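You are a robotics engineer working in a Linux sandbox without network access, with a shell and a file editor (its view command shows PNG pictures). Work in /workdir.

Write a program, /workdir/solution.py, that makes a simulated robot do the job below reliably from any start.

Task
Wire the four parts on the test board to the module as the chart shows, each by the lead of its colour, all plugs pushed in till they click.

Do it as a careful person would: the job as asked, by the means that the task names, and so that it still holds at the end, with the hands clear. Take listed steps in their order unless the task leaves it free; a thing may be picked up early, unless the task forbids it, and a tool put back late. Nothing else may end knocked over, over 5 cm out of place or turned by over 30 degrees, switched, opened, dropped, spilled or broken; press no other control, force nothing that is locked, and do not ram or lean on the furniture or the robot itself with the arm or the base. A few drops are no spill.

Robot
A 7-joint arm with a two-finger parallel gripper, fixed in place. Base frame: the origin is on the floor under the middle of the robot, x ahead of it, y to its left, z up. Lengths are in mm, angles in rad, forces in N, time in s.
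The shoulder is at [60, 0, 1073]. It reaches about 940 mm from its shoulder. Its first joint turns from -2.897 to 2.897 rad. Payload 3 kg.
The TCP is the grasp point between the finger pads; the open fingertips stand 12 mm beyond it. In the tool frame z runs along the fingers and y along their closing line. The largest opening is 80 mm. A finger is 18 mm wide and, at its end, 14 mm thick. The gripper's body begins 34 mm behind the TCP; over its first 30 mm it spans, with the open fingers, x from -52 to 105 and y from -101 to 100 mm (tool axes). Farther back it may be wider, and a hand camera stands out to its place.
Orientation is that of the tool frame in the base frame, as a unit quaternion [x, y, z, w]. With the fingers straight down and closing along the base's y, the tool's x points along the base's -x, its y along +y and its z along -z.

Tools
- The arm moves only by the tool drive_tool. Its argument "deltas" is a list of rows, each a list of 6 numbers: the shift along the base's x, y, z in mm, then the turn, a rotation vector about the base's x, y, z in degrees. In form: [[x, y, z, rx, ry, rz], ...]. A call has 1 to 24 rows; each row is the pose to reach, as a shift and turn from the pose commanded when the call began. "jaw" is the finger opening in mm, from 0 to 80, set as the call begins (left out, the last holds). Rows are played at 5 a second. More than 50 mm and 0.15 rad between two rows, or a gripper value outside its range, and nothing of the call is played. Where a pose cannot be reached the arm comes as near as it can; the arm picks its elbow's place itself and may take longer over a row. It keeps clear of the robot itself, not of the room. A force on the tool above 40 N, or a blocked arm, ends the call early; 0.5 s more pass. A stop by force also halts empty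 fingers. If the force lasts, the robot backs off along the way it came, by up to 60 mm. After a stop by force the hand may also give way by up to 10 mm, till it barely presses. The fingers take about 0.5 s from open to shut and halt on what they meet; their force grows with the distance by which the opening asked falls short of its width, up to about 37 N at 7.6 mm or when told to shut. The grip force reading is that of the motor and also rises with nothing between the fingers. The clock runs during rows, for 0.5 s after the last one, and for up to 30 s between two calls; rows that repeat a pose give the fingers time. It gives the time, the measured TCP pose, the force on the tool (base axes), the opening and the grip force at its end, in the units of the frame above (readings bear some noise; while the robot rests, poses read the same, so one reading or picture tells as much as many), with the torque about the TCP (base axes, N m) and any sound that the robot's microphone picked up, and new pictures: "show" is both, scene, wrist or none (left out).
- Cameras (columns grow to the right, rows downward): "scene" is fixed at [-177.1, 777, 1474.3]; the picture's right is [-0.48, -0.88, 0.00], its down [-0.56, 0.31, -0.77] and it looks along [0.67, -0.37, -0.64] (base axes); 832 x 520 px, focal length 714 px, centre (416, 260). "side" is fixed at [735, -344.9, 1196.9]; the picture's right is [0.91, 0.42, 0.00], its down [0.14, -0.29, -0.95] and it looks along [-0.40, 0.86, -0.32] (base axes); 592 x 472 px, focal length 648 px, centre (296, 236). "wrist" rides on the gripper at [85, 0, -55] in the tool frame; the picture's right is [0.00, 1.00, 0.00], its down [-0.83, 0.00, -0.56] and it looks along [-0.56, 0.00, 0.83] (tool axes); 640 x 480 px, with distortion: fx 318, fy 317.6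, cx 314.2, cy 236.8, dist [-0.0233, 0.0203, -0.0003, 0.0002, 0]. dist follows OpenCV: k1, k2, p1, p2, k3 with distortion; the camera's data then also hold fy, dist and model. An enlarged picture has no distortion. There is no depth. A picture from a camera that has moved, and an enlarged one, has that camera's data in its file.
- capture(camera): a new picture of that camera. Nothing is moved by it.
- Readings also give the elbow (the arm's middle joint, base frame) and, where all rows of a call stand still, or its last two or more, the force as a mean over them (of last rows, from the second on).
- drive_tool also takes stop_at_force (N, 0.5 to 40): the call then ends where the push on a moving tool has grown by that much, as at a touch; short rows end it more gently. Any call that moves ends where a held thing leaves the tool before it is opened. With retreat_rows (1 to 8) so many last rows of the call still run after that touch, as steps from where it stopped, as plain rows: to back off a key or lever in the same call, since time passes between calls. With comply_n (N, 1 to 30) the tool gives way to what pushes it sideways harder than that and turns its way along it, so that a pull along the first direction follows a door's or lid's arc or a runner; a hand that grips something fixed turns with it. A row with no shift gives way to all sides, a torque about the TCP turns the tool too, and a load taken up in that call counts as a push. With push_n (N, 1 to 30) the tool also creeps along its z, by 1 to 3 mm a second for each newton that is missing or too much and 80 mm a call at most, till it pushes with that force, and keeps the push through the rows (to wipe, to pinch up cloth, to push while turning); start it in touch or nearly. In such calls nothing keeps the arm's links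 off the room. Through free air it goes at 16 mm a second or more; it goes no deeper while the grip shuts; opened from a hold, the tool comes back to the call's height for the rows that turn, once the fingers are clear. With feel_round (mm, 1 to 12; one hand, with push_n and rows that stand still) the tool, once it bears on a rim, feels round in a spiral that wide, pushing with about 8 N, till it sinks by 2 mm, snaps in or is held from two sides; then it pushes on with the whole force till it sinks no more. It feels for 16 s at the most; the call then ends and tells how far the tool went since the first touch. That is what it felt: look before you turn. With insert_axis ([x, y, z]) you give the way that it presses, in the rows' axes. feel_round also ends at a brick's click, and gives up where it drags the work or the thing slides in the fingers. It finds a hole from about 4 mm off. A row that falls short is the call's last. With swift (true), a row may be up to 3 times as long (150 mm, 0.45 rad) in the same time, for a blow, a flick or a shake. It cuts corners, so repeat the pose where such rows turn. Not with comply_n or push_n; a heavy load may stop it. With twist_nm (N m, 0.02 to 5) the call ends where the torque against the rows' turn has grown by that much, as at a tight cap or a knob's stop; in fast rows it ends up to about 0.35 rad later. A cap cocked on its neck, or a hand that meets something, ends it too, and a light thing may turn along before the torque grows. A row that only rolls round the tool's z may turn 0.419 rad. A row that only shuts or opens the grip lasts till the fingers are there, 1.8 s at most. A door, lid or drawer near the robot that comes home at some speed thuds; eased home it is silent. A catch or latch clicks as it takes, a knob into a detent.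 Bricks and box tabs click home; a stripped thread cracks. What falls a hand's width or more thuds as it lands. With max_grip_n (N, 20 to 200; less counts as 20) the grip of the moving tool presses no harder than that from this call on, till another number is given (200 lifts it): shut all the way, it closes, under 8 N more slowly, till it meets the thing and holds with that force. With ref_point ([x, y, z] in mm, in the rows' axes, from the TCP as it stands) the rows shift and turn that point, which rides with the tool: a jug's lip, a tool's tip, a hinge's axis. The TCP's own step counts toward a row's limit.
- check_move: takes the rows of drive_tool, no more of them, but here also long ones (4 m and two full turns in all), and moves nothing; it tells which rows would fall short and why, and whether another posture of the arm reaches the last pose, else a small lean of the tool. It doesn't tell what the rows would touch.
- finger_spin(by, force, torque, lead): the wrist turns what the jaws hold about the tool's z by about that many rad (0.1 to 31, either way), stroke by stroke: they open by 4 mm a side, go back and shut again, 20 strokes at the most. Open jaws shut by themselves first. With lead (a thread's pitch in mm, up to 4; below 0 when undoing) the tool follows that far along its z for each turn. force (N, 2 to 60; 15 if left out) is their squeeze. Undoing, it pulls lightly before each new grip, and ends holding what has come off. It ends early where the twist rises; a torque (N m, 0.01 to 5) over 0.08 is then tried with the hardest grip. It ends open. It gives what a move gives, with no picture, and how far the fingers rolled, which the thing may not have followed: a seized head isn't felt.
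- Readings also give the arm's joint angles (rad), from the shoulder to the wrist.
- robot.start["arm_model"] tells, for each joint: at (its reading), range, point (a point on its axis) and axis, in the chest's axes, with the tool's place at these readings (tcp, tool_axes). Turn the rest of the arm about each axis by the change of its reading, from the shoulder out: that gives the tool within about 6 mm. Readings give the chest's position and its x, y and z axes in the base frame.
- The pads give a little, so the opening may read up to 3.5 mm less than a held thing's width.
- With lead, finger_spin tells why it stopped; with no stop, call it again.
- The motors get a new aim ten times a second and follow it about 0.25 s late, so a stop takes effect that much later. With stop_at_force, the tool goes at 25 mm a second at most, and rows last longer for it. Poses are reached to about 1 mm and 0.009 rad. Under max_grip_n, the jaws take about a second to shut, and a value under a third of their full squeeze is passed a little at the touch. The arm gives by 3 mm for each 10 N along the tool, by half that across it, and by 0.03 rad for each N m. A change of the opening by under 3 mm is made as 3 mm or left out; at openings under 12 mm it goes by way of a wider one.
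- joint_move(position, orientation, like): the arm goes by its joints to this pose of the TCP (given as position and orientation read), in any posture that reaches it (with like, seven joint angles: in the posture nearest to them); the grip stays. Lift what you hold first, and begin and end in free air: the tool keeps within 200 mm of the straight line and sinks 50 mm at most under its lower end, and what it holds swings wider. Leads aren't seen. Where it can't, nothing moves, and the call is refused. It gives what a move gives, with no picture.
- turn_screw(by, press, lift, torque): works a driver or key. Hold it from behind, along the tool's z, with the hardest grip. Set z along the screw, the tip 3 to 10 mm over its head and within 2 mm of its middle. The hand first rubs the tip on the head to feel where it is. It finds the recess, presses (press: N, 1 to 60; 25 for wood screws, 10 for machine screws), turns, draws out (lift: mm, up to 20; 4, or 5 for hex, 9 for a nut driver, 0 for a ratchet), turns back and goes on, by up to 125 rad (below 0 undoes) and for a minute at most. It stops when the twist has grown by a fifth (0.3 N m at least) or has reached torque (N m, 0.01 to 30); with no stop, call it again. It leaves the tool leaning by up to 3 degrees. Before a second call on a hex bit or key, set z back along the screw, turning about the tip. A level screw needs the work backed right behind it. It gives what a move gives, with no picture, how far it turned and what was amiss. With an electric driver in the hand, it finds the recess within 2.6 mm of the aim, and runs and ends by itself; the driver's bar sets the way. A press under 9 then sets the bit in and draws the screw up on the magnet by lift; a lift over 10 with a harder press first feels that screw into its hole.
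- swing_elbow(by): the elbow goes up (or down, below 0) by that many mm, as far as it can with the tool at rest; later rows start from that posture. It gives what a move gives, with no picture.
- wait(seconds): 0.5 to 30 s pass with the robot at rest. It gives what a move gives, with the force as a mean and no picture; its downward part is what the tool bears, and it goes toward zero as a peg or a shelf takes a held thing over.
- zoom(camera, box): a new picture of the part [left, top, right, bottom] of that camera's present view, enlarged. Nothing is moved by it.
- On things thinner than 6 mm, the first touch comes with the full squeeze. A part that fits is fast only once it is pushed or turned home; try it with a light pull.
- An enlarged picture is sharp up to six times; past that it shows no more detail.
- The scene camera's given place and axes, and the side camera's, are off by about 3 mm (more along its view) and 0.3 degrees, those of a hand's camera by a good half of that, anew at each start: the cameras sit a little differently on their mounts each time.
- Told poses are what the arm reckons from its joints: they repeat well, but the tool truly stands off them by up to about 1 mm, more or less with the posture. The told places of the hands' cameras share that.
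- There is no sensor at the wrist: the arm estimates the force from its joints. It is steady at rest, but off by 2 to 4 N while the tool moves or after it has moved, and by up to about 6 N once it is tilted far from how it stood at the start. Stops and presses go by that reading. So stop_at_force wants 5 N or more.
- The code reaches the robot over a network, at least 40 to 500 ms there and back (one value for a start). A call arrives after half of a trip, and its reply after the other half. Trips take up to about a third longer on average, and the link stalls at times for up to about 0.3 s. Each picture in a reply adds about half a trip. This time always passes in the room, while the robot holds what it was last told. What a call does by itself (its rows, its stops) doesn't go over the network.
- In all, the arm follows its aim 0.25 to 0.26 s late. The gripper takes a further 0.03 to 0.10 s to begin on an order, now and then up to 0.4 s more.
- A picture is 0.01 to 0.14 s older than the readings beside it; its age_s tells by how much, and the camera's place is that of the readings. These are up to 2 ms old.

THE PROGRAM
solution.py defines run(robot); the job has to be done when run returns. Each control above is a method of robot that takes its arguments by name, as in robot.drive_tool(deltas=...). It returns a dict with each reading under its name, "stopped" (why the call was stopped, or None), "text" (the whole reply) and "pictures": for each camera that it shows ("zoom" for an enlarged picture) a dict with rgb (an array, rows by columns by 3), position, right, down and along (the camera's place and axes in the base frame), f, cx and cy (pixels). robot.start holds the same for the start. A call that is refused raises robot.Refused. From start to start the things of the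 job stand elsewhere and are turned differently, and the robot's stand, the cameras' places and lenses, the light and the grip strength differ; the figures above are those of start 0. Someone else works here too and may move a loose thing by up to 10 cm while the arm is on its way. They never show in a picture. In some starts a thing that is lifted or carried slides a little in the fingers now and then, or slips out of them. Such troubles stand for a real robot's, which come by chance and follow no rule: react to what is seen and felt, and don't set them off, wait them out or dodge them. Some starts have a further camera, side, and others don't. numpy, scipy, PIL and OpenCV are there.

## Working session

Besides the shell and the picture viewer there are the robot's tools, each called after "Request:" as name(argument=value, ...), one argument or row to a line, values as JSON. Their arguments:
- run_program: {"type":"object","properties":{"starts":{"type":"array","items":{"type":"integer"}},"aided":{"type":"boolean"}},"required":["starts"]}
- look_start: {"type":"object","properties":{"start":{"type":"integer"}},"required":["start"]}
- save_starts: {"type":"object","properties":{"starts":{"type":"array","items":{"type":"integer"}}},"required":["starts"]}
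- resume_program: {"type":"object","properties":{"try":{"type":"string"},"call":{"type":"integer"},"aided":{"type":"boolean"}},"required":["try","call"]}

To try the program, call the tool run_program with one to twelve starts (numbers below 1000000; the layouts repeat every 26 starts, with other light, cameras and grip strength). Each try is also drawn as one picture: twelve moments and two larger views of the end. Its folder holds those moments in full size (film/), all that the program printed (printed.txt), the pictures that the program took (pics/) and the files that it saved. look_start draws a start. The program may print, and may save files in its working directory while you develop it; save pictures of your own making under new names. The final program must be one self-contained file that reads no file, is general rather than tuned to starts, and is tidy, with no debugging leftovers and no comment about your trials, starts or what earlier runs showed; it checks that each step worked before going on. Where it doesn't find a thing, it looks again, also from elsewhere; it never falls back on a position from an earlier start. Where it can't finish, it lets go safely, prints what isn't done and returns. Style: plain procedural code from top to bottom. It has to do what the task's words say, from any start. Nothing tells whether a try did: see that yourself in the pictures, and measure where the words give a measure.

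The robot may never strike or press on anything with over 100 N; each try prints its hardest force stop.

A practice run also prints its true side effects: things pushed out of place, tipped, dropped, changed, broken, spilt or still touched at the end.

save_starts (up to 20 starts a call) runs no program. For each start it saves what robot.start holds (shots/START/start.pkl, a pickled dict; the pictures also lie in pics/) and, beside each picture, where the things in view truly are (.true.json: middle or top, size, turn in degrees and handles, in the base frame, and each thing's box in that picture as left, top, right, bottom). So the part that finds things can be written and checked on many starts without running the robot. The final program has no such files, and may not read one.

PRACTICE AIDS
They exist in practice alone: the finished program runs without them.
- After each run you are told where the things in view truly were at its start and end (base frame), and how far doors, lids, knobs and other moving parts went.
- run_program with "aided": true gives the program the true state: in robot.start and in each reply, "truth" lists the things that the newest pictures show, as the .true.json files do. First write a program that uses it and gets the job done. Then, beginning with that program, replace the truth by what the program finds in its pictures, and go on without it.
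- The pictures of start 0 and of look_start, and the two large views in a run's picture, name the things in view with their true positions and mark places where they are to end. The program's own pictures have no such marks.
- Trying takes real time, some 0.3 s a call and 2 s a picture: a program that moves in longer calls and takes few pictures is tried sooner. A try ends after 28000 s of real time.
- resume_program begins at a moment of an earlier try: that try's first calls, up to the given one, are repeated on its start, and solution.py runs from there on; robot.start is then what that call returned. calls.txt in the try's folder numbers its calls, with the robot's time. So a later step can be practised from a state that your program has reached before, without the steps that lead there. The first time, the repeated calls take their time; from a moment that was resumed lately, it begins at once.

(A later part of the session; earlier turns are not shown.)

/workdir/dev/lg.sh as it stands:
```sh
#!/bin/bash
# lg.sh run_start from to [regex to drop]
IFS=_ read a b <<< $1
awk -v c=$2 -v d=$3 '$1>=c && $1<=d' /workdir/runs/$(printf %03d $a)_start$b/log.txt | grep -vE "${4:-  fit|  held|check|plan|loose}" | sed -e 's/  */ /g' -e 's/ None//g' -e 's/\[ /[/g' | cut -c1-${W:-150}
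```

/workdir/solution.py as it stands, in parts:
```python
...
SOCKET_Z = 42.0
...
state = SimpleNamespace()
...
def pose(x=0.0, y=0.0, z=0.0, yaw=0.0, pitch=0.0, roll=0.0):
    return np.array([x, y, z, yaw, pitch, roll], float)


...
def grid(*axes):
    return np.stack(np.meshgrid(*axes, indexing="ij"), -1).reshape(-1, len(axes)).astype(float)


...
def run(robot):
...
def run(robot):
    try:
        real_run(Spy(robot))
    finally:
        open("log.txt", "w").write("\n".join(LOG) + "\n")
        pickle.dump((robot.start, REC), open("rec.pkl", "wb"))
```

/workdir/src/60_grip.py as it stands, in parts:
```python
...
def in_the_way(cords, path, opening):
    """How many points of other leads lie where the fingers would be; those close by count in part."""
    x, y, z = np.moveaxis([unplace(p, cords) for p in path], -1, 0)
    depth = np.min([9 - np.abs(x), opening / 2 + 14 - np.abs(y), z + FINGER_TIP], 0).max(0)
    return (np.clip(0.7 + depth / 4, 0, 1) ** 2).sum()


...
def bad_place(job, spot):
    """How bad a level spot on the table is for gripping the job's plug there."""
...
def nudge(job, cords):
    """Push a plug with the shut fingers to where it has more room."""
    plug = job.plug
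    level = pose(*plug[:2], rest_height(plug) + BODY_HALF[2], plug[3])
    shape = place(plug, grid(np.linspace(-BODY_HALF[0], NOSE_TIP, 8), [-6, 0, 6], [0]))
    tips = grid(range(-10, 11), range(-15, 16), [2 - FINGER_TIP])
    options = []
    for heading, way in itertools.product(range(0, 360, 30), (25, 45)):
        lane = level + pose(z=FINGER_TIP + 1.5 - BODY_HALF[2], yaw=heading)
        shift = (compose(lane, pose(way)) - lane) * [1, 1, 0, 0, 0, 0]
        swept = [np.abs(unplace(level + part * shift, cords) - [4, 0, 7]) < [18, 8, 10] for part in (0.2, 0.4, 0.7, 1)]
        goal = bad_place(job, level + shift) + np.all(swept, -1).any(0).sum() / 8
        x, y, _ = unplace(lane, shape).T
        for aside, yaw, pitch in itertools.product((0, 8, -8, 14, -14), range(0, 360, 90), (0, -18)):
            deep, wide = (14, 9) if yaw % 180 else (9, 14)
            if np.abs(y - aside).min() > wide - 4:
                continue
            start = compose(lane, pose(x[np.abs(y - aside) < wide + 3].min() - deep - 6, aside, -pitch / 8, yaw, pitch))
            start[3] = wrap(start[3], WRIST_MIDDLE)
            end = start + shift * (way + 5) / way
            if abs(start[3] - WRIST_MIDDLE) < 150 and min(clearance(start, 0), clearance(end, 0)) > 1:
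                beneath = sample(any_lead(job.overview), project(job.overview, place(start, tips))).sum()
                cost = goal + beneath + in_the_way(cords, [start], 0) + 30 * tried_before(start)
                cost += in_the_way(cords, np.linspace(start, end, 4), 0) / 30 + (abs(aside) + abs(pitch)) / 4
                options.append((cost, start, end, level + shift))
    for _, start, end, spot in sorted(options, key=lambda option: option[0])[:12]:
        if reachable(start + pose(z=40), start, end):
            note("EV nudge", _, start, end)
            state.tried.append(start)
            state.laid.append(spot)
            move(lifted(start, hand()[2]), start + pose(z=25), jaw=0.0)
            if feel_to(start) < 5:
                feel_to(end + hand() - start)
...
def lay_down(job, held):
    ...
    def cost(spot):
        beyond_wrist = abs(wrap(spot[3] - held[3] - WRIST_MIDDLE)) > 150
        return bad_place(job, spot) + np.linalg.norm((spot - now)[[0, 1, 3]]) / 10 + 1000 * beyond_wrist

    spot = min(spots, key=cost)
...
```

Request:
run_program(
  starts=[70,71,72,73,74,75,76,77,78,79,80,81],
)

```text
start 70: the program ran to its end; ended at 291 s after 194 calls; force stops 0; side effects: none; picture: runs/040_start70/film.png
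truly, at the start (base frame, mm): red lead middle [317.0, 524.0, 745.0]; red plug middle [418.0, 496.0, 747.0], turned -111.0 degrees; red plug middle [400.0, 449.0, 747.0], turned -111.0 degrees; blue lead middle [479.0, 238.0, 743.0]; blue plug middle [397.0, 310.0, 747.0], turned 61.0 degrees; blue plug middle [373.0, 266.0, 747.0], turned 61.0 degrees; yellow lead middle [244.0, 542.0, 743.0]; yellow plug middle [323.0, 466.0, 747.0], turned -147.0 degrees; yellow plug middle [280.0, 439.0, 747.0], turned -147.0 degrees; green lead middle [571.0, 306.0, 743.0]; green plug middle [524.0, 405.0, 747.0], turned 39.0 degrees; green plug middle [485.0, 373.0, 747.0], turned 39.0 degrees
truly, at the end (base frame, mm): red lead middle [346.0, 545.0, 761.0]; red plug middle [327.0, 686.0, 782.0], turned -40.0 degrees; red plug middle [492.0, 522.0, 782.0], turned -45.0 degrees; blue lead middle [413.0, 472.0, 770.0]; blue plug middle [552.0, 462.0, 782.0], turned -45.0 degrees; blue plug middle [397.0, 616.0, 782.0], turned -44.0 degrees; yellow lead middle [475.0, 411.0, 763.0]; yellow plug middle [463.0, 551.0, 782.0], turned -44.0 degrees; yellow plug middle [617.0, 397.0, 782.0], turned -46.0 degrees; green lead middle [552.0, 348.0, 768.0]; green plug middle [686.0, 327.0, 782.0], turned -48.0 degrees; green plug middle [522.0, 491.0, 782.0], turned 137.0 degrees; wiring chart middle [737.0, 631.0, 873.0], turned -50.0 degrees
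Done: all plugs are in their sockets.

start 71: the program ran to its end; ended at 283 s after 195 calls; force stops 1, the hardest at 40 N; side effects: none; picture: runs/040_start71/film.png
truly, at the start (base frame, mm): red lead middle [314.0, 671.0, 743.0]; red plug middle [392.0, 595.0, 747.0], turned -147.0 degrees; red plug middle [350.0, 568.0, 747.0], turned -147.0 degrees; blue lead middle [485.0, 368.0, 743.0]; blue plug middle [413.0, 450.0, 747.0], turned 52.0 degrees; blue plug middle [384.0, 408.0, 747.0], turned 54.0 degrees; yellow lead middle [245.0, 586.0, 743.0]; yellow plug middle [325.0, 512.0, 747.0], turned -146.0 degrees; yellow plug middle [284.0, 484.0, 747.0], turned -146.0 degrees; green lead middle [515.0, 381.0, 745.0]; green plug middle [499.0, 487.0, 747.0], turned 20.0 degrees; green plug middle [452.0, 472.0, 747.0], turned 24.0 degrees
truly, at the end (base frame, mm): red lead middle [354.0, 639.0, 768.0]; red plug middle [327.0, 758.0, 782.0], turned -44.0 degrees; red plug middle [492.0, 593.0, 782.0], turned -45.0 degrees; blue lead middle [411.0, 547.0, 762.0]; blue plug middle [552.0, 533.0, 782.0], turned -45.0 degrees; blue plug middle [397.0, 687.0, 782.0], turned -45.0 degrees; yellow lead middle [475.0, 482.0, 764.0]; yellow plug middle [462.0, 622.0, 782.0], turned -45.0 degrees; yellow plug middle [617.0, 468.0, 782.0], turned -45.0 degrees; green lead middle [545.0, 418.0, 761.0]; green plug middle [687.0, 397.0, 782.0], turned -46.0 degrees; green plug middle [522.0, 563.0, 782.0], turned -45.0 degrees; wiring chart middle [621.0, 801.0, 873.0], turned -41.0 degrees
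Done: all plugs are in their sockets.

start 72: the program ran to its end; ended at 315 s after 209 calls; force stops 0; side effects: none; picture: runs/040_start72/film.png
truly, at the start (base frame, mm): red lead middle [373.0, 521.0, 743.0]; red plug middle [455.0, 449.0, 747.0], turned -144.0 degrees; red plug middle [415.0, 420.0, 747.0], turned -144.0 degrees; blue lead middle [557.0, 169.0, 743.0]; blue plug middle [488.0, 253.0, 747.0], turned 52.0 degrees; blue plug middle [457.0, 213.0, 747.0], turned 52.0 degrees; yellow lead middle [404.0, 396.0, 743.0]; yellow plug middle [506.0, 392.0, 747.0], turned -160.0 degrees; yellow plug middle [459.0, 375.0, 747.0], turned -160.0 degrees; green lead middle [640.0, 263.0, 743.0]; green plug middle [574.0, 354.0, 747.0], turned 57.0 degrees; green plug middle [547.0, 312.0, 747.0], turned 57.0 degrees
truly, at the end (base frame, mm): red lead middle [417.0, 474.0, 764.0]; red plug middle [397.0, 616.0, 782.0], turned -44.0 degrees; red plug middle [563.0, 451.0, 782.0], turned -45.0 degrees; blue lead middle [483.0, 403.0, 768.0]; blue plug middle [622.0, 392.0, 782.0], turned -45.0 degrees; blue plug middle [468.0, 546.0, 782.0], turned -45.0 degrees; yellow lead middle [566.0, 333.0, 763.0]; yellow plug middle [533.0, 481.0, 782.0], turned -45.0 degrees; yellow plug middle [687.0, 327.0, 782.0], turned -45.0 degrees; green lead middle [634.0, 278.0, 767.0]; green plug middle [758.0, 256.0, 782.0], turned -45.0 degrees; green plug middle [593.0, 421.0, 782.0], turned 136.0 degrees; wiring chart middle [789.0, 606.0, 873.0], turned -40.0 degrees
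Trying again: the plug was lost or held back on the way
Done: all plugs are in their sockets.

start 73: the program ran to its end; ended at 316 s after 193 calls; force stops 0; side effects: none; picture: runs/040_start73/film.png
truly, at the start (base frame, mm): red lead middle [236.0, 561.0, 744.0]; red plug middle [338.0, 518.0, 747.0], turned -124.0 degrees; red plug middle [306.0, 479.0, 747.0], turned -127.0 degrees; blue lead middle [295.0, 221.0, 743.0]; blue plug middle [289.0, 330.0, 747.0], turned 16.0 degrees; blue plug middle [241.0, 316.0, 747.0], turned 16.0 degrees; yellow lead middle [203.0, 495.0, 744.0]; yellow plug middle [280.0, 419.0, 747.0], turned -146.0 degrees; yellow plug middle [239.0, 392.0, 747.0], turned -148.0 degrees; green lead middle [407.0, 338.0, 743.0]; green plug middle [396.0, 446.0, 747.0], turned 19.0 degrees; green plug middle [349.0, 430.0, 747.0], turned 19.0 degrees
truly, at the end (base frame, mm): red lead middle [294.0, 546.0, 764.0]; red plug middle [256.0, 687.0, 782.0], turned -44.0 degrees; red plug middle [421.0, 522.0, 782.0], turned 135.0 degrees; blue lead middle [340.0, 476.0, 764.0]; blue plug middle [481.0, 463.0, 782.0], turned -45.0 degrees; blue plug middle [326.0, 617.0, 782.0], turned -45.0 degrees; yellow lead middle [396.0, 443.0, 766.0]; yellow plug middle [391.0, 552.0, 782.0], turned -45.0 degrees; yellow plug middle [545.0, 398.0, 782.0], turned -47.0 degrees; green lead middle [473.0, 349.0, 761.0]; green plug middle [616.0, 327.0, 782.0], turned -46.0 degrees; green plug middle [451.0, 492.0, 782.0], turned -44.0 degrees; wiring chart middle [596.0, 746.0, 873.0], turned -48.0 degrees
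Done: all plugs are in their sockets.

start 74: the program ran to its end; ended at 323 s after 193 calls; force stops 0; side effects: none; picture: runs/040_start74/film.png
truly, at the start (base frame, mm): red lead middle [374.0, 608.0, 743.0]; red plug middle [463.0, 545.0, 747.0], turned -139.0 degrees; red plug middle [426.0, 512.0, 747.0], turned -139.0 degrees; blue lead middle [537.0, 262.0, 743.0]; blue plug middle [465.0, 344.0, 747.0], turned 54.0 degrees; blue plug middle [436.0, 303.0, 747.0], turned 54.0 degrees; yellow lead middle [341.0, 467.0, 743.0]; yellow plug middle [416.0, 387.0, 747.0], turned -150.0 degrees; yellow plug middle [372.0, 362.0, 747.0], turned -150.0 degrees; green lead middle [613.0, 351.0, 743.0]; green plug middle [533.0, 428.0, 747.0], turned 67.0 degrees; green plug middle [514.0, 382.0, 747.0], turned 67.0 degrees
truly, at the end (base frame, mm): red lead middle [395.0, 610.0, 764.0]; red plug middle [362.0, 723.0, 782.0], turned -44.0 degrees; red plug middle [527.0, 557.0, 782.0], turned -45.0 degrees; blue lead middle [446.0, 511.0, 762.0]; blue plug middle [587.0, 498.0, 782.0], turned -45.0 degrees; blue plug middle [433.0, 652.0, 782.0], turned -45.0 degrees; yellow lead middle [511.0, 446.0, 764.0]; yellow plug middle [498.0, 587.0, 782.0], turned -44.0 degrees; yellow plug middle [652.0, 433.0, 782.0], turned -45.0 degrees; green lead middle [604.0, 390.0, 766.0]; green plug middle [723.0, 362.0, 782.0], turned -45.0 degrees; green plug middle [557.0, 527.0, 782.0], turned -45.0 degrees; wiring chart middle [758.0, 686.0, 873.0], turned -38.0 degrees
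Done: all plugs are in their sockets.

start 75: the program ran to its end; ended at 347 s after 221 calls; force stops 0; side effects: none; picture: runs/040_start75/film.png
truly, at the start (base frame, mm): red lead middle [445.0, 558.0, 748.0]; red plug middle [518.0, 476.0, 747.0], turned -156.0 degrees; red plug middle [472.0, 456.0, 747.0], turned -156.0 degrees; blue lead middle [586.0, 232.0, 743.0]; blue plug middle [507.0, 307.0, 747.0], turned 60.0 degrees; blue plug middle [481.0, 264.0, 747.0], turned 60.0 degrees; yellow lead middle [321.0, 547.0, 743.0]; yellow plug middle [385.0, 459.0, 747.0], turned -157.0 degrees; yellow plug middle [339.0, 439.0, 747.0], turned -157.0 degrees; green lead middle [642.0, 295.0, 743.0]; green plug middle [573.0, 380.0, 747.0], turned 53.0 degrees; green plug middle [542.0, 340.0, 747.0], turned 53.0 degrees
truly, at the end (base frame, mm): red lead middle [420.0, 563.0, 767.0]; red plug middle [397.0, 687.0, 782.0], turned -45.0 degrees; red plug middle [563.0, 522.0, 782.0], turned 134.0 degrees; blue lead middle [483.0, 472.0, 770.0]; blue plug middle [622.0, 462.0, 782.0], turned -45.0 degrees; blue plug middle [468.0, 617.0, 782.0], turned -45.0 degrees; yellow lead middle [544.0, 412.0, 768.0]; yellow plug middle [533.0, 552.0, 782.0], turned -45.0 degrees; yellow plug middle [687.0, 397.0, 782.0], turned -45.0 degrees; green lead middle [623.0, 349.0, 769.0]; green plug middle [758.0, 327.0, 782.0], turned -47.0 degrees; green plug middle [593.0, 492.0, 782.0], turned 135.0 degrees; wiring chart middle [719.0, 696.0, 873.0], turned -41.0 degrees
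Trying again: the fingers did not get down to the plug
Done: all plugs are in their sockets.

start 76: the program ran to its end; ended at 363 s after 212 calls; force stops 1, the hardest at 40 N; side effects: none; picture: runs/040_start76/film.png
truly, at the start (base frame, mm): red lead middle [364.0, 540.0, 743.0]; red plug middle [443.0, 460.0, 747.0], turned -156.0 degrees; red plug middle [397.0, 440.0, 747.0], turned -156.0 degrees; blue lead middle [492.0, 133.0, 743.0]; blue plug middle [494.0, 242.0, 747.0], turned 12.0 degrees; blue plug middle [445.0, 231.0, 747.0], turned 12.0 degrees; yellow lead middle [309.0, 419.0, 743.0]; yellow plug middle [395.0, 351.0, 747.0], turned -142.0 degrees; yellow plug middle [355.0, 320.0, 747.0], turned -142.0 degrees; green lead middle [544.0, 317.0, 743.0]; green plug middle [478.0, 404.0, 747.0], turned 50.0 degrees; green plug middle [446.0, 366.0, 747.0], turned 50.0 degrees
truly, at the end (base frame, mm): red lead middle [423.0, 478.0, 764.0]; red plug middle [397.0, 616.0, 782.0], turned -44.0 degrees; red plug middle [563.0, 451.0, 782.0], turned -46.0 degrees; blue lead middle [481.0, 405.0, 763.0]; blue plug middle [622.0, 392.0, 782.0], turned -45.0 degrees; blue plug middle [468.0, 546.0, 782.0], turned -45.0 degrees; yellow lead middle [546.0, 340.0, 762.0]; yellow plug middle [533.0, 481.0, 782.0], turned -45.0 degrees; yellow plug middle [687.0, 327.0, 782.0], turned -46.0 degrees; green lead middle [614.0, 277.0, 763.0]; green plug middle [757.0, 256.0, 782.0], turned -48.0 degrees; green plug middle [593.0, 422.0, 782.0], turned -45.0 degrees; wiring chart middle [765.0, 637.0, 873.0], turned -53.0 degrees
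Trying again: the fingers did not close on the plug's sides
Done: all plugs are in their sockets.

start 77: the program ran to its end; ended at 288 s after 198 calls; force stops 0; side effects: none; picture: runs/040_start77/film.png
truly, at the start (base frame, mm): red lead middle [372.0, 631.0, 743.0]; red plug middle [443.0, 543.0, 747.0], turned -172.0 degrees; red plug middle [394.0, 536.0, 747.0], turned -172.0 degrees; blue lead middle [605.0, 197.0, 743.0]; blue plug middle [570.0, 300.0, 747.0], turned 31.0 degrees; blue plug middle [528.0, 274.0, 747.0], turned 31.0 degrees; yellow lead middle [314.0, 539.0, 743.0]; yellow plug middle [388.0, 460.0, 747.0], turned -150.0 degrees; yellow plug middle [345.0, 435.0, 747.0], turned -150.0 degrees; green lead middle [604.0, 377.0, 743.0]; green plug middle [543.0, 467.0, 747.0], turned 47.0 degrees; green plug middle [509.0, 431.0, 747.0], turned 47.0 degrees
truly, at the end (base frame, mm): red lead middle [425.0, 545.0, 762.0]; red plug middle [397.0, 687.0, 782.0], turned -45.0 degrees; red plug middle [563.0, 522.0, 782.0], turned -45.0 degrees; blue lead middle [482.0, 476.0, 762.0]; blue plug middle [622.0, 462.0, 782.0], turned -46.0 degrees; blue plug middle [468.0, 617.0, 782.0], turned -45.0 degrees; yellow lead middle [546.0, 411.0, 763.0]; yellow plug middle [533.0, 551.0, 782.0], turned -45.0 degrees; yellow plug middle [687.0, 397.0, 782.0], turned -45.0 degrees; green lead middle [644.0, 362.0, 763.0]; green plug middle [758.0, 326.0, 782.0], turned -44.0 degrees; green plug middle [593.0, 492.0, 782.0], turned -44.0 degrees; wiring chart middle [693.0, 759.0, 873.0], turned -38.0 degrees
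Done: all plugs are in their sockets.

start 78: the program ran to its end; ended at 339 s after 224 calls; force stops 0; side effects: none; picture: runs/040_start78/film.png
truly, at the start (base frame, mm): red lead middle [307.0, 546.0, 744.0]; red plug middle [410.0, 511.0, 747.0], turned -122.0 degrees; red plug middle [384.0, 469.0, 747.0], turned -122.0 degrees; blue lead middle [472.0, 282.0, 744.0]; blue plug middle [377.0, 336.0, 747.0], turned 71.0 degrees; blue plug middle [363.0, 288.0, 747.0], turned 74.0 degrees; yellow lead middle [243.0, 509.0, 744.0]; yellow plug middle [317.0, 429.0, 747.0], turned -152.0 degrees; yellow plug middle [273.0, 404.0, 747.0], turned -150.0 degrees; green lead middle [532.0, 302.0, 743.0]; green plug middle [490.0, 402.0, 747.0], turned 35.0 degrees; green plug middle [449.0, 372.0, 747.0], turned 38.0 degrees
truly, at the end (base frame, mm): red lead middle [312.0, 579.0, 763.0]; red plug middle [291.0, 723.0, 782.0], turned -44.0 degrees; red plug middle [457.0, 557.0, 782.0], turned -45.0 degrees; blue lead middle [423.0, 509.0, 783.0]; blue plug middle [516.0, 498.0, 782.0], turned -45.0 degrees; blue plug middle [362.0, 652.0, 782.0], turned -45.0 degrees; yellow lead middle [438.0, 457.0, 762.0]; yellow plug middle [427.0, 587.0, 782.0], turned -45.0 degrees; yellow plug middle [581.0, 433.0, 782.0], turned -46.0 degrees; green lead middle [514.0, 413.0, 778.0]; green plug middle [652.0, 362.0, 782.0], turned -46.0 degrees; green plug middle [486.0, 528.0, 782.0], turned -45.0 degrees; wiring chart middle [593.0, 806.0, 873.0], turned -37.0 degrees
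Trying again: the plug was lost or held back on the way
Done: all plugs are in their sockets.

start 79: the program ran to its end; ended at 567 s after 317 calls; force stops 0; side effects: none; picture: runs/040_start79/film.png
truly, at the start (base frame, mm): red lead middle [246.0, 537.0, 744.0]; red plug middle [355.0, 537.0, 747.0], turned -104.0 degrees; red plug middle [343.0, 489.0, 747.0], turned -103.0 degrees; blue lead middle [447.0, 274.0, 743.0]; blue plug middle [356.0, 335.0, 747.0], turned 69.0 degrees; blue plug middle [338.0, 288.0, 747.0], turned 69.0 degrees; yellow lead middle [228.0, 517.0, 745.0]; yellow plug middle [295.0, 431.0, 747.0], turned -153.0 degrees; yellow plug middle [251.0, 411.0, 747.0], turned -155.0 degrees; green lead middle [574.0, 327.0, 743.0]; green plug middle [484.0, 392.0, 747.0], turned 75.0 degrees; green plug middle [471.0, 344.0, 747.0], turned 75.0 degrees
truly, at the end (base frame, mm): red lead middle [349.0, 548.0, 761.0]; red plug middle [326.0, 687.0, 782.0], turned -44.0 degrees; red plug middle [492.0, 522.0, 782.0], turned -45.0 degrees; blue lead middle [410.0, 477.0, 762.0]; blue plug middle [551.0, 463.0, 782.0], turned -46.0 degrees; blue plug middle [397.0, 617.0, 782.0], turned -45.0 degrees; yellow lead middle [505.0, 442.0, 766.0]; yellow plug middle [462.0, 552.0, 782.0], turned -45.0 degrees; yellow plug middle [617.0, 398.0, 782.0], turned -45.0 degrees; green lead middle [544.0, 351.0, 764.0]; green plug middle [687.0, 327.0, 782.0], turned -45.0 degrees; green plug middle [522.0, 492.0, 782.0], turned -45.0 degrees; wiring chart middle [737.0, 645.0, 873.0], turned -55.0 degrees
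Done: all plugs are in their sockets.

start 80: the program ran to its end; ended at 306 s after 210 calls; force stops 0; side effects: none; picture: runs/040_start80/film.png
truly, at the start (base frame, mm): red lead middle [387.0, 535.0, 743.0]; red plug middle [483.0, 483.0, 747.0], turned -130.0 degrees; red plug middle [450.0, 445.0, 747.0], turned -132.0 degrees; blue lead middle [481.0, 220.0, 743.0]; blue plug middle [482.0, 329.0, 747.0], turned 13.0 degrees; blue plug middle [433.0, 318.0, 747.0], turned 13.0 degrees; yellow lead middle [299.0, 606.0, 744.0]; yellow plug middle [331.0, 508.0, 747.0], turned -177.0 degrees; yellow plug middle [303.0, 494.0, 747.0], turned -167.0 degrees; green lead middle [623.0, 262.0, 743.0]; green plug middle [598.0, 368.0, 747.0], turned 27.0 degrees; green plug middle [553.0, 346.0, 747.0], turned 27.0 degrees
truly, at the end (base frame, mm): red lead middle [419.0, 552.0, 770.0]; red plug middle [397.0, 687.0, 783.0], turned -43.0 degrees; red plug middle [563.0, 522.0, 782.0], turned 135.0 degrees; blue lead middle [480.0, 474.0, 770.0]; blue plug middle [622.0, 462.0, 782.0], turned -45.0 degrees; blue plug middle [468.0, 617.0, 782.0], turned -45.0 degrees; yellow lead middle [570.0, 423.0, 771.0]; yellow plug middle [533.0, 551.0, 782.0], turned -45.0 degrees; yellow plug middle [687.0, 397.0, 782.0], turned -45.0 degrees; green lead middle [614.0, 348.0, 761.0]; green plug middle [758.0, 327.0, 782.0], turned -45.0 degrees; green plug middle [593.0, 492.0, 782.0], turned -44.0 degrees; wiring chart middle [779.0, 651.0, 873.0], turned -43.0 degrees
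Trying again: the fingers did not get down to the plug
Done: all plugs are in their sockets.

start 81: the program ran to its end; ended at 332 s after 194 calls; force stops 0; side effects: none; picture: runs/040_start81/film.png
truly, at the start (base frame, mm): red lead middle [386.0, 554.0, 743.0]; red plug middle [488.0, 515.0, 747.0], turned -124.0 degrees; red plug middle [460.0, 473.0, 747.0], turned -124.0 degrees; blue lead middle [586.0, 168.0, 743.0]; blue plug middle [539.0, 267.0, 747.0], turned 39.0 degrees; blue plug middle [500.0, 235.0, 747.0], turned 39.0 degrees; yellow lead middle [337.0, 426.0, 743.0]; yellow plug middle [431.0, 371.0, 747.0], turned -134.0 degrees; yellow plug middle [396.0, 335.0, 747.0], turned -134.0 degrees; green lead middle [653.0, 292.0, 743.0]; green plug middle [599.0, 387.0, 747.0], turned 43.0 degrees; green plug middle [562.0, 353.0, 747.0], turned 43.0 degrees
truly, at the end (base frame, mm): red lead middle [453.0, 509.0, 762.0]; red plug middle [433.0, 652.0, 782.0], turned -44.0 degrees; red plug middle [598.0, 486.0, 782.0], turned -45.0 degrees; blue lead middle [519.0, 438.0, 765.0]; blue plug middle [658.0, 427.0, 782.0], turned -45.0 degrees; blue plug middle [504.0, 581.0, 782.0], turned -44.0 degrees; yellow lead middle [580.0, 375.0, 767.0]; yellow plug middle [569.0, 516.0, 782.0], turned -45.0 degrees; yellow plug middle [723.0, 362.0, 782.0], turned -46.0 degrees; green lead middle [662.0, 312.0, 767.0]; green plug middle [793.0, 291.0, 782.0], turned -45.0 degrees; green plug middle [628.0, 456.0, 782.0], turned 136.0 degrees; wiring chart middle [764.0, 718.0, 873.0], turned -42.0 degrees
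Done: all plugs are in their sockets.
```

```bash
cd /workdir && cat dev/s.sh; dev/s.sh 40 2>&1 | cut -c1-200 | head -120; for s in 71 76; do echo == $s; grep -n -B6 -A3 "above 40\|force on\|40 N" runs/040_start$s/log.txt | cut -c1-220 | head -30; done
```

```text
#!/bin/bash
cd /workdir; r=${1:-$(ls runs | tail -1 | cut -c1-3 | sed 's/^0*//')}; date; echo run $r
python3 dev/summ.py $r | sed -e 's/T\[[0-9]*:injected drop\]//g' -e 's/  */ /g' -e 's/\. /,/g' -e 's/drop at //g' -e 's/the fingers did not //g' -e 's/ P / /g' -e 's/ S-\?[0-9]*([^)]*,0\.[0-2][0-9])//g'
grep -c " pop" runs/$(printf %03d $r)_*/log.txt | grep -v ":0"
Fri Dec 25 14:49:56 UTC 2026
run 40
70: | 20 g | 41 g | 62 r | 82 r | 102 y | 122 y | 142 b | 163 b S-255(-0.3,-2.7,0.85) S255(0.2,4.8,0.84)
71: | 20 r | 41 r | 62 g | 82 g | 102 b | 122 b | 143 y | 164 y
72: | 20 g | 41 g | 62 r | 82 r | 103 y T[109:the plug was lost or held back on the] | 116 y | 137 y | 157 b | 178 b
73: | 20 r | 40 r(-137,70,8,-88,2,-89) ROLL | 62 g | 82 g | 102 y | 122 y | 142 b | 162 b
74: | 20 r | 40 r | 60 g | 80 g | 101 b | 121 b | 142 y | 162 y
75: | 22 r | 42 r | 62 g | 82 g c184 T[89:get down to the p] | 96 g NUDGE | 109 g | 130 y | 150 y | 170 b | 190 b
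76: | 20 r | 41 r | 62 g | 83 g(-162,43,9,112,2,89) ROLL T[90:close on the plug] | 97 g(-161,43,8,114,0,89) ROLL | 120 y | 140 y | 161 b | 181 b S-255(-0.3,-3.0,0.85)
77: | 20 g | 40 g | 60 r | 82 r | 105 b | 125 b | 146 y | 167 y
78: | 20 r | 40 r | 60 g | 80 g(-155,-104,8,95,0,-89) ROLL a LAY | 98 g T[103:the plug was lost or held back on the] | 110 g | 130 y | 150 y | 170 b | 192 b S-155(1.3,-0.6,0.85)
79: | 20 r | 40 r | 60 g | 81 g a LAY | 100 g NUDGE | 128 g NUDGE | 140 g NUDGE | 153 g NUDGE | 166 g NUDGE | 178 g | 198 r(-18,11,36,18,-29,-49) back 15.00 | 220 y | 243 y | 265 b | 286 b
80: | 20 g | 40 g | 60 r | 80 r(-169,51,8,-104,1,-17) | 100 y c398 T[106:get down to the p] | 114 y | 137 y | 159 b | 179 b
81: | 20 r | 40 r(-128,110,7,-97,0,-88) ROLL | 61 g | 82 g | 102 b | 122 b | 143 y | 163 y
runs/040_start79/log.txt:1
== 71
23- 20  30.1 plug red [ -80.9   94.2    6.3 -102.7    0.7   -3.7] for 255.00
24- 21  30.1    check {'stopped': None, 'every row is in reach': ''}
25- 21  30.1     plan 17.31 [ -82.6   99.7   18.9 -102.1   -9.2   12.3] [  3.    0.  -13.5   0.   10.    0. ] 1 0.00
26- 21  30.1 grip [ -82.6   99.7   18.9 -102.1   -9.2   12.3] 21.98 [  3.    0.  -13.5   0.   10.    0. ] 1 crowd 0
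27- 22  32.9    play 4 {'jaw': 21.98} -> [ -87.   105.    45.7 -102.3   -9.1   12.4] F [ 0.7 -0.8 -0.7] gap 22.10 None None 
28- 23  35.1    play 8 {'stop_at_force': 9} -> [ -82.1   98.9   18.8 -102.3   -9.1   12.4] F [ 2.  -1.1  0.5] gap 22.10 None None 
29: 24  35.9    play 3 {'jaw': 0.0} -> [ -82.    99.4   20.5 -102.1   -9.    12.2] F [-0.6  1.1  2.1] gap 15.10 stopped in row 1: the force on the tool passed its limit at 40 N (the  None 
30- 25  37.9    play 6 {} -> [ -86.9  105.6   74.7 -102.     0.2    0.1] F [ 1.  -1.3  0.3] gap 15.10 None None 
31: 26  41.7    play 16 {} -> [-44.7 254.9  53.8   0.1 -10.1   0.1] F [ 1.9  0.8 -0.9] gap 15.40 None None 
32- 27  41.7   held [  3.    0.  -13.5   0.   10.    0. ] -> [  2.4  -0.3 -12.8   0.5   6.9  -3.2] 0.93
33- 27  41.7 aim [  2.4  -0.3 -12.8   0.5   6.9  -3.2] socket [0.  0.3 0.1]
34: 28  43.0    play 2 {} -> [-29.2 254.3  54.5  -0.9  -6.8   3.4] F [ 0.5 -0.6 -0.4] gap 15.40 None None 
35- 29  45.0    play 7 {} -> [-23.1 255.5  54.5  -0.9  -6.7   3.5] F [-4.2 -0.4  0.3] gap 15.10 None None 
36- 29  45.0 pushed: short 6.15 push 4.67 off [ 0.6  0.1 -0.1  0.1  0.2] clicked False
37- 30  46.4    play 4 {} -> [-20.5 255.7  54.7  -0.9  -6.4   3.5] F [-12.2  -1.6   1.8] gap 15.10 None None 
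--
53- 41  62.8 plug red [-129.6  105.4    6.5 -104.4    0.4   -1.4] for 21.00
54- 42  62.8    check {'stopped': None, 'every row is in reach': ''}
55- 42  62.8     plan 7.86 [-128.3  109.6   14.4 -104.2   -9.6   -1.5] [ 3.   0.  -8.5  0.  10.   0. ] 1 0.00
56- 42  62.8 grip [-128.3  109.6   14.4 -104.2   -9.6   -1.5] 21.50 [ 3.   0.  -8.5  0.  10.   0. ] 1 crowd 0
57- 43  65.1    play 3 {'jaw': 21.5} -> [-126.8  113.7   41.3 -104.    -9.6   -1.6] F [ 1.1  0.3 -2.2] gap 22.10 None None 
58- 44  67.3    play 8 {'stop_at_force': 9} -> [-127.7  109.4   14.2 -104.    -9.6   -1.6] F [ 1.4 -0.3  1. ] gap 22.10 None None 
59: 45  68.7    play 3 {'jaw': 0.0} -> [-127.7  109.4   14.1 -104.    -9.6   -1.6] F [ 1.3 -0.4  1.1] gap 15.40 None None 
60: 46  71.1    play 5 {} -> [-127.   114.9   74.  -104.     0.2    0. ] F [ 0.4  0.7 -0.1] gap 15.40 None None 
61: 47  75.3    play 17 {} -> [-44.3  21.4  49.5  -0.  -10.2   0.1] F [-0.2 -0.8  0.1] gap 15.40 None None 
62- 48  75.3   held [ 3.   0.  -8.5  0.  10.   0. ] -> [ 2.6 -0.  -7.2  0.   9.3  1.2] 1.00
63- 48  75.3 aim [ 2.6 -0.  -7.2  0.   9.3  1.2] socket None
64: 49  76.5    play 2 {} -> [-29.6  21.7  48.2   0.1  -9.3  -1. ] F [-0.1 -0.4  0. ] gap 15.40 None None 
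65: 50  78.6    play 7 {} -> [-23.5  21.7  48.8   0.1  -9.2  -1. ] F [-5.8 -1.1  2.2] gap 15.40 None None 
66- 50  78.6 pushed: short 6.77 push 5.73 off [ 0.5  0.2 -0.1  0.1  0.2] clicked False
== 76
268- 84 146.1    check {'stopped': None, 'every row is in reach': ''}
269- 84 146.1     plan 10.00 [-149.7   45.8   27.3  112.4    0.    19. ] [  3.   0. -10.   0.   0.   0.] 10 0.00
270- 84 146.1 grip [-164.4   39.8   18.8  112.4    0.    19. ] 20.00 [  3.   0. -10.   0.   0.   0.] 10 crowd 0
271- 85 151.1    play 4 {'jaw': 20.0} -> [-141.6   49.7   53.4  112.4    0.1   19.1] F [ 0.5 -1.6  2.6] gap 20.10 None None 
272- 86 153.5    play 8 {'stop_at_force': 9} -> [-149.4   45.4   27.5  112.4    0.1   19. ] F [ 0.1 -0.3  3.5] gap 20.10 None None 
273- 87 156.5    play 11 {} -> [-164.8   38.9   21.5  112.4    0.2   19.3] F [-2.8 -1.9 10.8] gap 20.70 None None 
274: 88 157.6    play 3 {'jaw': 0.0} -> [-166.5   38.2   21.6  112.5    0.1   19.5] F [ 1.6 -0.2  2.6] gap 24.80 stopped in row 1: the force on the tool passed its limit at 40 N (the  None 
275- 89 159.2    play 3 {'jaw': 33.8} -> [-166.5   38.2   21.5  112.5    0.1   19.5] F [ 1.3 -0.4  2.3] gap 33.70 None None 
276- 90 160.6    play 3 {} -> [-154.4   43.3   58.9  112.5    0.1   19.5] F [ 1.1 -1.5 -0.5] gap 33.70 None None 
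277- 90 160.6 TROUBLE the fingers did not close on the plug's sides
--
313- 99 173.6    check {'stopped': None, 'every row is in reach': ''}
314- 99 173.6     plan 10.00 [-172.    35.7   27.3  114.2    0.   -19. ] [  3.   0. -10.   0.   0.   0.] 10 0.00
315- 99 173.6     plan 10.00 [-173.6   39.3   27.3  114.2    0.   -19. ] [ -1.   0. -10.   0.   0.   0.] 10 0.00
316- 99 173.6 grip [-159.2   45.8   18.8  114.2    0.   -19. ] 20.00 [ -1.   0. -10.   0.   0.   0.] 10 crowd 0
317-100 178.9    play 4 {'jaw': 20.0} -> [-182.1   35.6   54.3  114.1   -0.1  -19.1] F [ 1.1 -0.3 -0.1] gap 19.70 None None 
318-101 181.5    play 9 {'stop_at_force': 9} -> [-173.5   39.2   27.5  114.1   -0.1  -19.1] F [-0.8 -0.4 -0.4] gap 19.70 None None 
319:102 184.5    play 11 {} -> [-159.    45.3   19.1  114.1   -0.1  -19.1] F [ 1.  -0.7  3.3] gap 19.40 None None 
320-103 186.1    play 3 {'jaw': 0.0} -> [-159.4   45.2   18.8  114.1   -0.1  -19.1] F [ 0.4 -0.5  1.5] gap 15.00 None None 
321-104 188.1    play 6 {} -> [-168.3   41.9   75.3  114.3    0.1   -0.2] F [ 1.1 -0.1  0. ] gap 15.00 None None 
322-105 192.8    play 19 {} -> [-38.2 -21.1  51.4   0.1  -0.1   0.1] F [ 0.4 -2.1  1.2] gap 15.00 None None 
```

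```bash
cd /workdir && W=190 dev/lg.sh 40_79 79 200 'check|  fit|plan|  held|play' | head -90
```

```text
 81 137.7 plug green [-180. -106.5 7.5 112.2 -0.9 0. ] for -21.00
 83 137.7 grip [-177. -107.6 18.5 112.2 -10.9 12. ] 21.86 [0. 0. -11.5 0. 10. 0. ] 1 crowd 20
 89 157.2 aim [-4. -0.4 -11.9 0.6 10.7 -4.2] socket [0. -0. 0.2]
 89 157.2 lay down at [-80. -62. 22.4 20.2 0. 0. ]
 95 174.2 POSTURE [0.8 0.3 0.1 1.7 0. 1.5 0.1] -> [0.419, 0.337, 0.497, 1.698, -0.115, 1.494, 0.161] [-120. -0. 300.7 0.1 19.9 -0.1]
 96 174.2 loose yellow [(array([-261.6, 112.9, 7. , -112.5]), 1.0), (array([-207.6, 98.5, 7. , -142.5]), 1.0)]
 96 174.2 loose green [(array([-47.7, -16.8, 7. , 90. ]), 1.0)]
 96 174.2 loose blue [(array([-287.8, -35.3, 7. , 120. ]), 1.0), (array([-242.2, -15. , 7. , 112.5]), 1.0)]
100 181.3 plug green [-48.8 -15. 4.9 90.3 -3.3 4.1] for -21.00
101 181.3 EV nudge 263.44 [-56.9 27. 15.9 0.3 -18. 0. ] [-56.8 -3. 15.9 0.3 -18. 0. ]
114 206.1 socket -255.00 [0.4 -0.1 -0.2 -0.1 0.1 0.4] 0.85
116 209.2 socket 21.00 [2.5 0. 0. 0.1 -0. -0.1] 0.05
116 209.2 socket 21.00 [2.7 -1.9 0. 8.1 -0. 0.1] 0.11
116 209.2 socket 21.00 [2.4 1.9 0. -7.4 -0. -0.1] 0.06
118 211.1 socket 21.00 [0.6 0. 0. 0.1 -0. -0. ] 0.05
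118 211.1 socket 21.00 [0.5 -2.9 0. 9.7 0.1 0. ] 0.20
118 211.1 socket 21.00 [1. 1.8 0. -7.9 -0. -0. ] 0.06
120 213.2 socket 21.00 [0.6 0. 0. 0.1 -0. -0. ] 0.04
120 213.2 socket 21.00 [1.1 -1.8 0. 7.8 -0. 0.1] 0.05
120 213.2 socket 21.00 [0.4 1.8 0. -7.9 -0. -0. ] 0.03
122 216.2 socket 255.00 [0.2 -0. -0.1 1.1 0. 0. ] 0.85
124 219.7 loose yellow [(array([-260.8, 112.4, 7. , -127.5]), 1.0), (array([-202.5, 96.9, 7. , -150. ]), 1.0)]
124 219.7 loose red [(array([-13.1, 14.7, 22. , 15. ]), 1.0)]
124 219.7 loose green [(array([-46.4, -38.6, 7. , 90. ]), 1.0)]
124 219.7 loose blue [(array([-287.8, -37.1, 7. , 120. ]), 1.0), (array([-242.2, -15.1, 7. , 120. ]), 1.0)]
128 226.5 plug green [-47.5 -38. 7. 90. 0. 0.1] for -21.00
129 226.5 EV nudge 288.40 [-55.5 -71. 13.7 -0. 0. 0. ] [-55.5 -41. 13.7 -0. 0. 0. ]
136 242.1 loose yellow [(array([-260.6, 112.3, 7. , -127.5]), 1.0), (array([-202.2, 96.9, 7. , -150. ]), 1.0)]
136 242.1 loose red [(array([-13.2, 14.5, 22. , 15. ]), 1.0)]
136 242.1 loose green [(array([-46.5, -38.9, 7. , 90. ]), 1.0)]
136 242.1 loose blue [(array([-287.7, -34.9, 7. , 120. ]), 1.0), (array([-241.9, -15.1, 7. , 112.5]), 1.0)]
140 249.3 plug green [-48.4 -37. 4.8 89.4 -2.6 4.9] for -21.00
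141 249.3 EV nudge 292.11 [-55.9 5.1 13.7 -0.6 0. 0. ] [-56.5 -44.9 13.7 -0.6 0. 0. ]
149 268.7 loose yellow [(array([-262.5, 114. , 7. , -127.5]), 1.0), (array([-203.4, 96.5, 7. , -157.5]), 1.0)]
149 268.7 loose red [(array([-13.3, -7.6, 22. , 0. ]), 1.0)]
149 268.7 loose green [(array([-48.2, -81.7, 7. , 82.5]), 1.0)]
149 268.7 loose blue [(array([-287.6, -37.4, 7. , 120. ]), 1.0), (array([-242., -15., 7., 120.]), 1.0)]
153 275.4 plug green [-49.1 -80.9 7.3 82.3 0.3 -0.2] for -21.00
154 275.4 EV nudge 205.02 [-71.4 -63.4 15.9 22.3 -18. 0. ] [-60. -91.1 15.9 22.3 -18. 0. ]
161 292.0 POSTURE [0.8 0.3 0.1 1.7 0. 1.5 0.1] -> [0.41, 0.339, 0.51, 1.702, -0.126, 1.491, 0.166] [-119.9 -0.4 299.6 0. 19.8 -0.5]
162 292.0 loose yellow [(array([-260.7, 114.1, 7. , -135. ]), 1.0), (array([-204. , 98.2, 7. , -157.5]), 1.0)]
162 292.0 loose red [(array([-15.4, -7.8, 22. , 0. ]), 1.0)]
162 292.0 loose green [(array([-48.6, -81.7, 7. , 82.5]), 1.0)]
162 292.0 loose blue [(array([-287.9, -37.7, 7. , 120. ]), 1.0), (array([-242.3, -13.5, 7. , 112.5]), 1.0)]
166 299.1 plug green [-49.4 -80.2 5.6 82. -2.8 4.9] for -21.00
167 299.1 EV nudge 193.46 [-71. -48.2 15.9 22. -18. 0. ] [-59.7 -76. 15.9 22. -18. 0. ]
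174 317.3 loose yellow [(array([-260.3, 112. , 7. , -127.5]), 1.0), (array([-201.5, 96.3, 7. , -157.5]), 1.0)]
174 317.3 loose red [(array([-15.3, -7.9, 22. , 0. ]), 1.0)]
174 317.3 loose green [(array([-54.3, -87.8, 7. , 67.5]), 1.0)]
174 317.3 loose blue [(array([-287.4, -35.6, 7. , 120. ]), 1.0), (array([-242. , -15.1, 7. , 120. ]), 1.0)]
178 323.6 plug green [-54.7 -88. 7.2 66.2 0.6 -0.5] for -21.00
179 323.6 grip [-64. -98.1 20.5 66.2 -4.4 -18.5] 22.04 [12. 0. -15. 0. 5. 0.] 1 crowd 0
185 337.0 aim [10.7 0.1 -16.4 0.5 4.9 0.7] socket [0. -0.1 -0.3]
187 341.0 pushed: short 6.30 push 8.63 off [0.2 0.3 -0.2 0. 0. ] clicked False
188 342.7 pushed: short 4.11 push 14.00 off [0.2 0.3 -0.2 0.3 -0. ] clicked False
189 344.3 pushed: short -0.21 push 11.88 off [0.2 0.2 -0.2 0.3 -0. ] clicked True
194 350.8 loose yellow [(array([-262.6, 114. , 7. , -127.5]), 1.0), (array([-202.1, 96.4, 7. , -150. ]), 1.0)]
194 350.8 loose red [(array([-12.7, 12. , 22. , 15. ]), 1.0)]
194 350.8 loose blue [(array([-288.1, -35.3, 7. , 120. ]), 1.0), (array([-240.1, -17.4, 7. , 112.5]), 1.0)]
198 356.6 plug red [-18.7 11.7 36.7 18.1 -29.9 -49.6] for 21.00
199 356.6 grip [-25.5 16.8 45.2 18.1 -29.9 -35.6] 21.92 [0. 0. -12. 0. 0. 0.] 1 crowd 0
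```

```bash
cd /workdir && cat > dev/t19.py <<'E'
import glob,re,numpy as np
def vec(s): return np.array([float(v) for v in re.findall(r'-?\d+\.?\d*',s)])
for f in sorted(glob.glob('runs/0[2-4]*/log.txt')):
    L=open(f).read().splitlines(); last=None; pend=None
    for l in L:
        m=re.search(r' plug (\w+) \[(.*?)\] for (\S+)',l)
        if m:
            cur=(m[1],vec(m[2]),float(m[3]))
            if pend and pend[0][0]==cur[0] and pend[0][2]==cur[2]:
                o,s,aimed=pend
                print(f[5:16],cur[0][0],int(cur[2]),'A' if aimed else ' ','from',o[1][[0,1,3]].round(),'laid',s[[0,1,3]].round(),'then',cur[1][[0,1,3,5]].round(),'moved',round(np.linalg.norm(cur[1][:2]-s[:2])))
                pend=None
            last=cur; aimed=False
        if ' aim [' in l: aimed=True
        m=re.search(r'lay down at \[(.*?)\]',l)
        if m and last: pend=(last,vec(m[1]),aimed)
E
python3 dev/t19.py | tail -70
```

```text
021_start22 r 255 A from [-66.  60. -94.] laid [-257.  190.  193.] then [-144.   69.  -99.    0.] moved 165
021_start22 r 21   from [-255.  206.  -85.] laid [-101.  103.  -60.] then [-100.   97.  -36.   90.] moved 6
021_start22 r 21   from [-104.   99.  -34.] laid [-192.  104. -100.] then [-202.   99.  -73.  -61.] moved 11
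021_start22 r 21 A from [-194.  100.  -75.] laid [-147.   96.  -80.] then [-149.   95.  -88.   -0.] moved 2
021_start22 b 155   from [-56.  34. 196.] laid [-241.  118.  -75.] then [-225.  128.    3.    3.] moved 19
021_start22 b 155 A from [-246.  133.   49.] laid [-249.   47.  129.] then [-249.   59.   84.   -1.] moved 12
021_start8/ g -255   from [-91. -38.  12.] laid [-147. -180.  -80.] then [-152. -215.  -81.   -0.] moved 35
021_start8/ y 63   from [-14.  60.  10.] laid [-147.    4.   80.] then [-16.  60.  10.   0.] moved 142
033_start48 g -255 A from [-100.  -75.  112.] laid [ -80. -295.    0.] then [ -73. -291.    3.  -35.] moved 8
034_start42 r 255 A from [ -95.   96. -106.] laid [-80. 315.   0.] then [-81. 310.  26.  -1.] moved 5
038_start51 y 63 A from [-179.  101. -106.] laid [-180.   63.   -0.] then [-137.   52.  -59.   -1.] moved 44
038_start52 g -21 A from [-55. -13.  69.] laid [ -80. -120.  -20.] then [ -70. -119.    2.   -1.] moved 10
038_start53 b 155 A from [-286.  -36.  120.] laid [-80. 114.   0.] then [-73. 113.  24.  -0.] moved 7
038_start54 r 255 A from [-37. 221.  35.] laid [-80. 235.  20.] then [-87. 225.  82. -90.] moved 12
038_start54 b -63 A from [-207.  -58.   57.] laid [-100. -144.    0.] then [ -94. -134.   15.   -1.] moved 11
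038_start58 g -21   from [-40. -34. -25.] laid [-160. -134.   -8.] then [-150. -125.   -7.  -14.] moved 13
038_start59 b -63 A from [-62. -63.  56.] laid [-100.  -42.    0.] then [-97. -40.  34.   0.] moved 3
038_start59 y 63   from [-62.  47. 126.] laid [-180.  -12.  110.] then [-271.   16. -111.    1.] moved 95
039_start61 g -21   from [-64.   1.  54.] laid [ -80. -101.  -20.] then [ -69. -103.  -12.    1.] moved 11
039_start67 g -255 A from [ -92. -195.  -82.] laid [-100. -216.  -20.] then [ -91. -206.  -69.   48.] moved 13
040_start78 g -21 A from [-156. -105.   95.] laid [-80. -61.  20.] then [-62. -29.  80.  -1.] moved 37
040_start79 g -21 A from [-180. -106.  112.] laid [-80. -62.  20.] then [-49. -15.  90.   4.] moved 56
```

```bash
cd /workdir && cp -r src src_v16 && python3 - <<'E'
def sub(f,a,b):
    s=open(f).read(); assert s.count(a)==1,(f,a,s.count(a)); open(f,'w').write(s.replace(a,b))
sub('src/60_grip.py','''        return bad_place(job, spot) + np.linalg.norm((spot - now)[[0, 1, 3]]) / 10 + 1000 * beyond_wrist
''','''        near_board = max(spot[0] + 130, 0)  # its cord may make the plug slide once it is let go
        detour = np.linalg.norm((spot - now)[[0, 1, 3]])
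        return bad_place(job, spot) + near_board / 4 + detour / 10 + 1000 * beyond_wrist
''')
sub('src/60_grip.py','''    options = []
    for heading''','''    tails = grid(range(-70, -35), sorted(state.seated), [SOCKET_Z])  # the cords of the plugs that are in
    options = []
    for heading''')
sub('src/60_grip.py','''                cost += in_the_way(cords, np.linspace(start, end, 4), 0) / 30 + (abs(aside) + abs(pitch)) / 4
''','''                path = np.linspace(start, end, 4)
                cost += in_the_way(cords, path, 0) / 30 + 4 * in_the_way(tails, path, 0) + (abs(aside) + abs(pitch)) / 4
''')
E
cat dev/e14.py; python3 - <<'E'
import sys; sys.path.insert(0,'/workdir')
import subprocess; subprocess.run('python3 dev/build.py dev/e14.py',shell=True,cwd='/workdir')
import solution as S, numpy as np
t=S.grid(range(-70,-35),sorted(set()),[42.]); print(t.shape, S.in_the_way(t,np.linspace(S.pose(-57,27,16),S.pose(-57,-3,16),4),0))
t=S.grid(range(-70,-35),sorted({21.}),[42.]); print(t.shape, S.in_the_way(t,np.linspace(S.pose(-57,27,16),S.pose(-57,-3,16),4),0))
E
```

```text
# dev stress test: the fingers open at a random moment of a carry
real_carry = carry
RNG = []
DROPS = [0]
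def carry(held, *targets):
    if not RNG:
        RNG.append(np.random.default_rng(int(state.robot.start["pictures"]["scene"]["rgb"][:50].sum())))
    rng = RNG[0]
    far = np.linalg.norm((targets[-1] - hand())[:3]) > 65
    if far and DROPS[0] < 4 and rng.random() < (0.45 if targets[-1][2] < 70 else 0.1):
        DROPS[0] += 1
        pts = [hand(), *targets]
        path = np.vstack([np.linspace(a, b, int(np.linalg.norm((b - a)[:3]) / 10) + 2)[1:] for a, b in zip(pts, pts[1:])])
        k = min(int(len(path) * rng.random() ** 0.6), len(path) - 1)
        drive(*path[k % 3:k + 1:3], step=40)
        note("EV drop at", np.round(hand()[:4]))
        set_jaw(24)
        raise Trouble("injected drop")
    real_carry(held, *targets)
1437 lines
(0, 3) 0.0
(35, 3) 18.27
```

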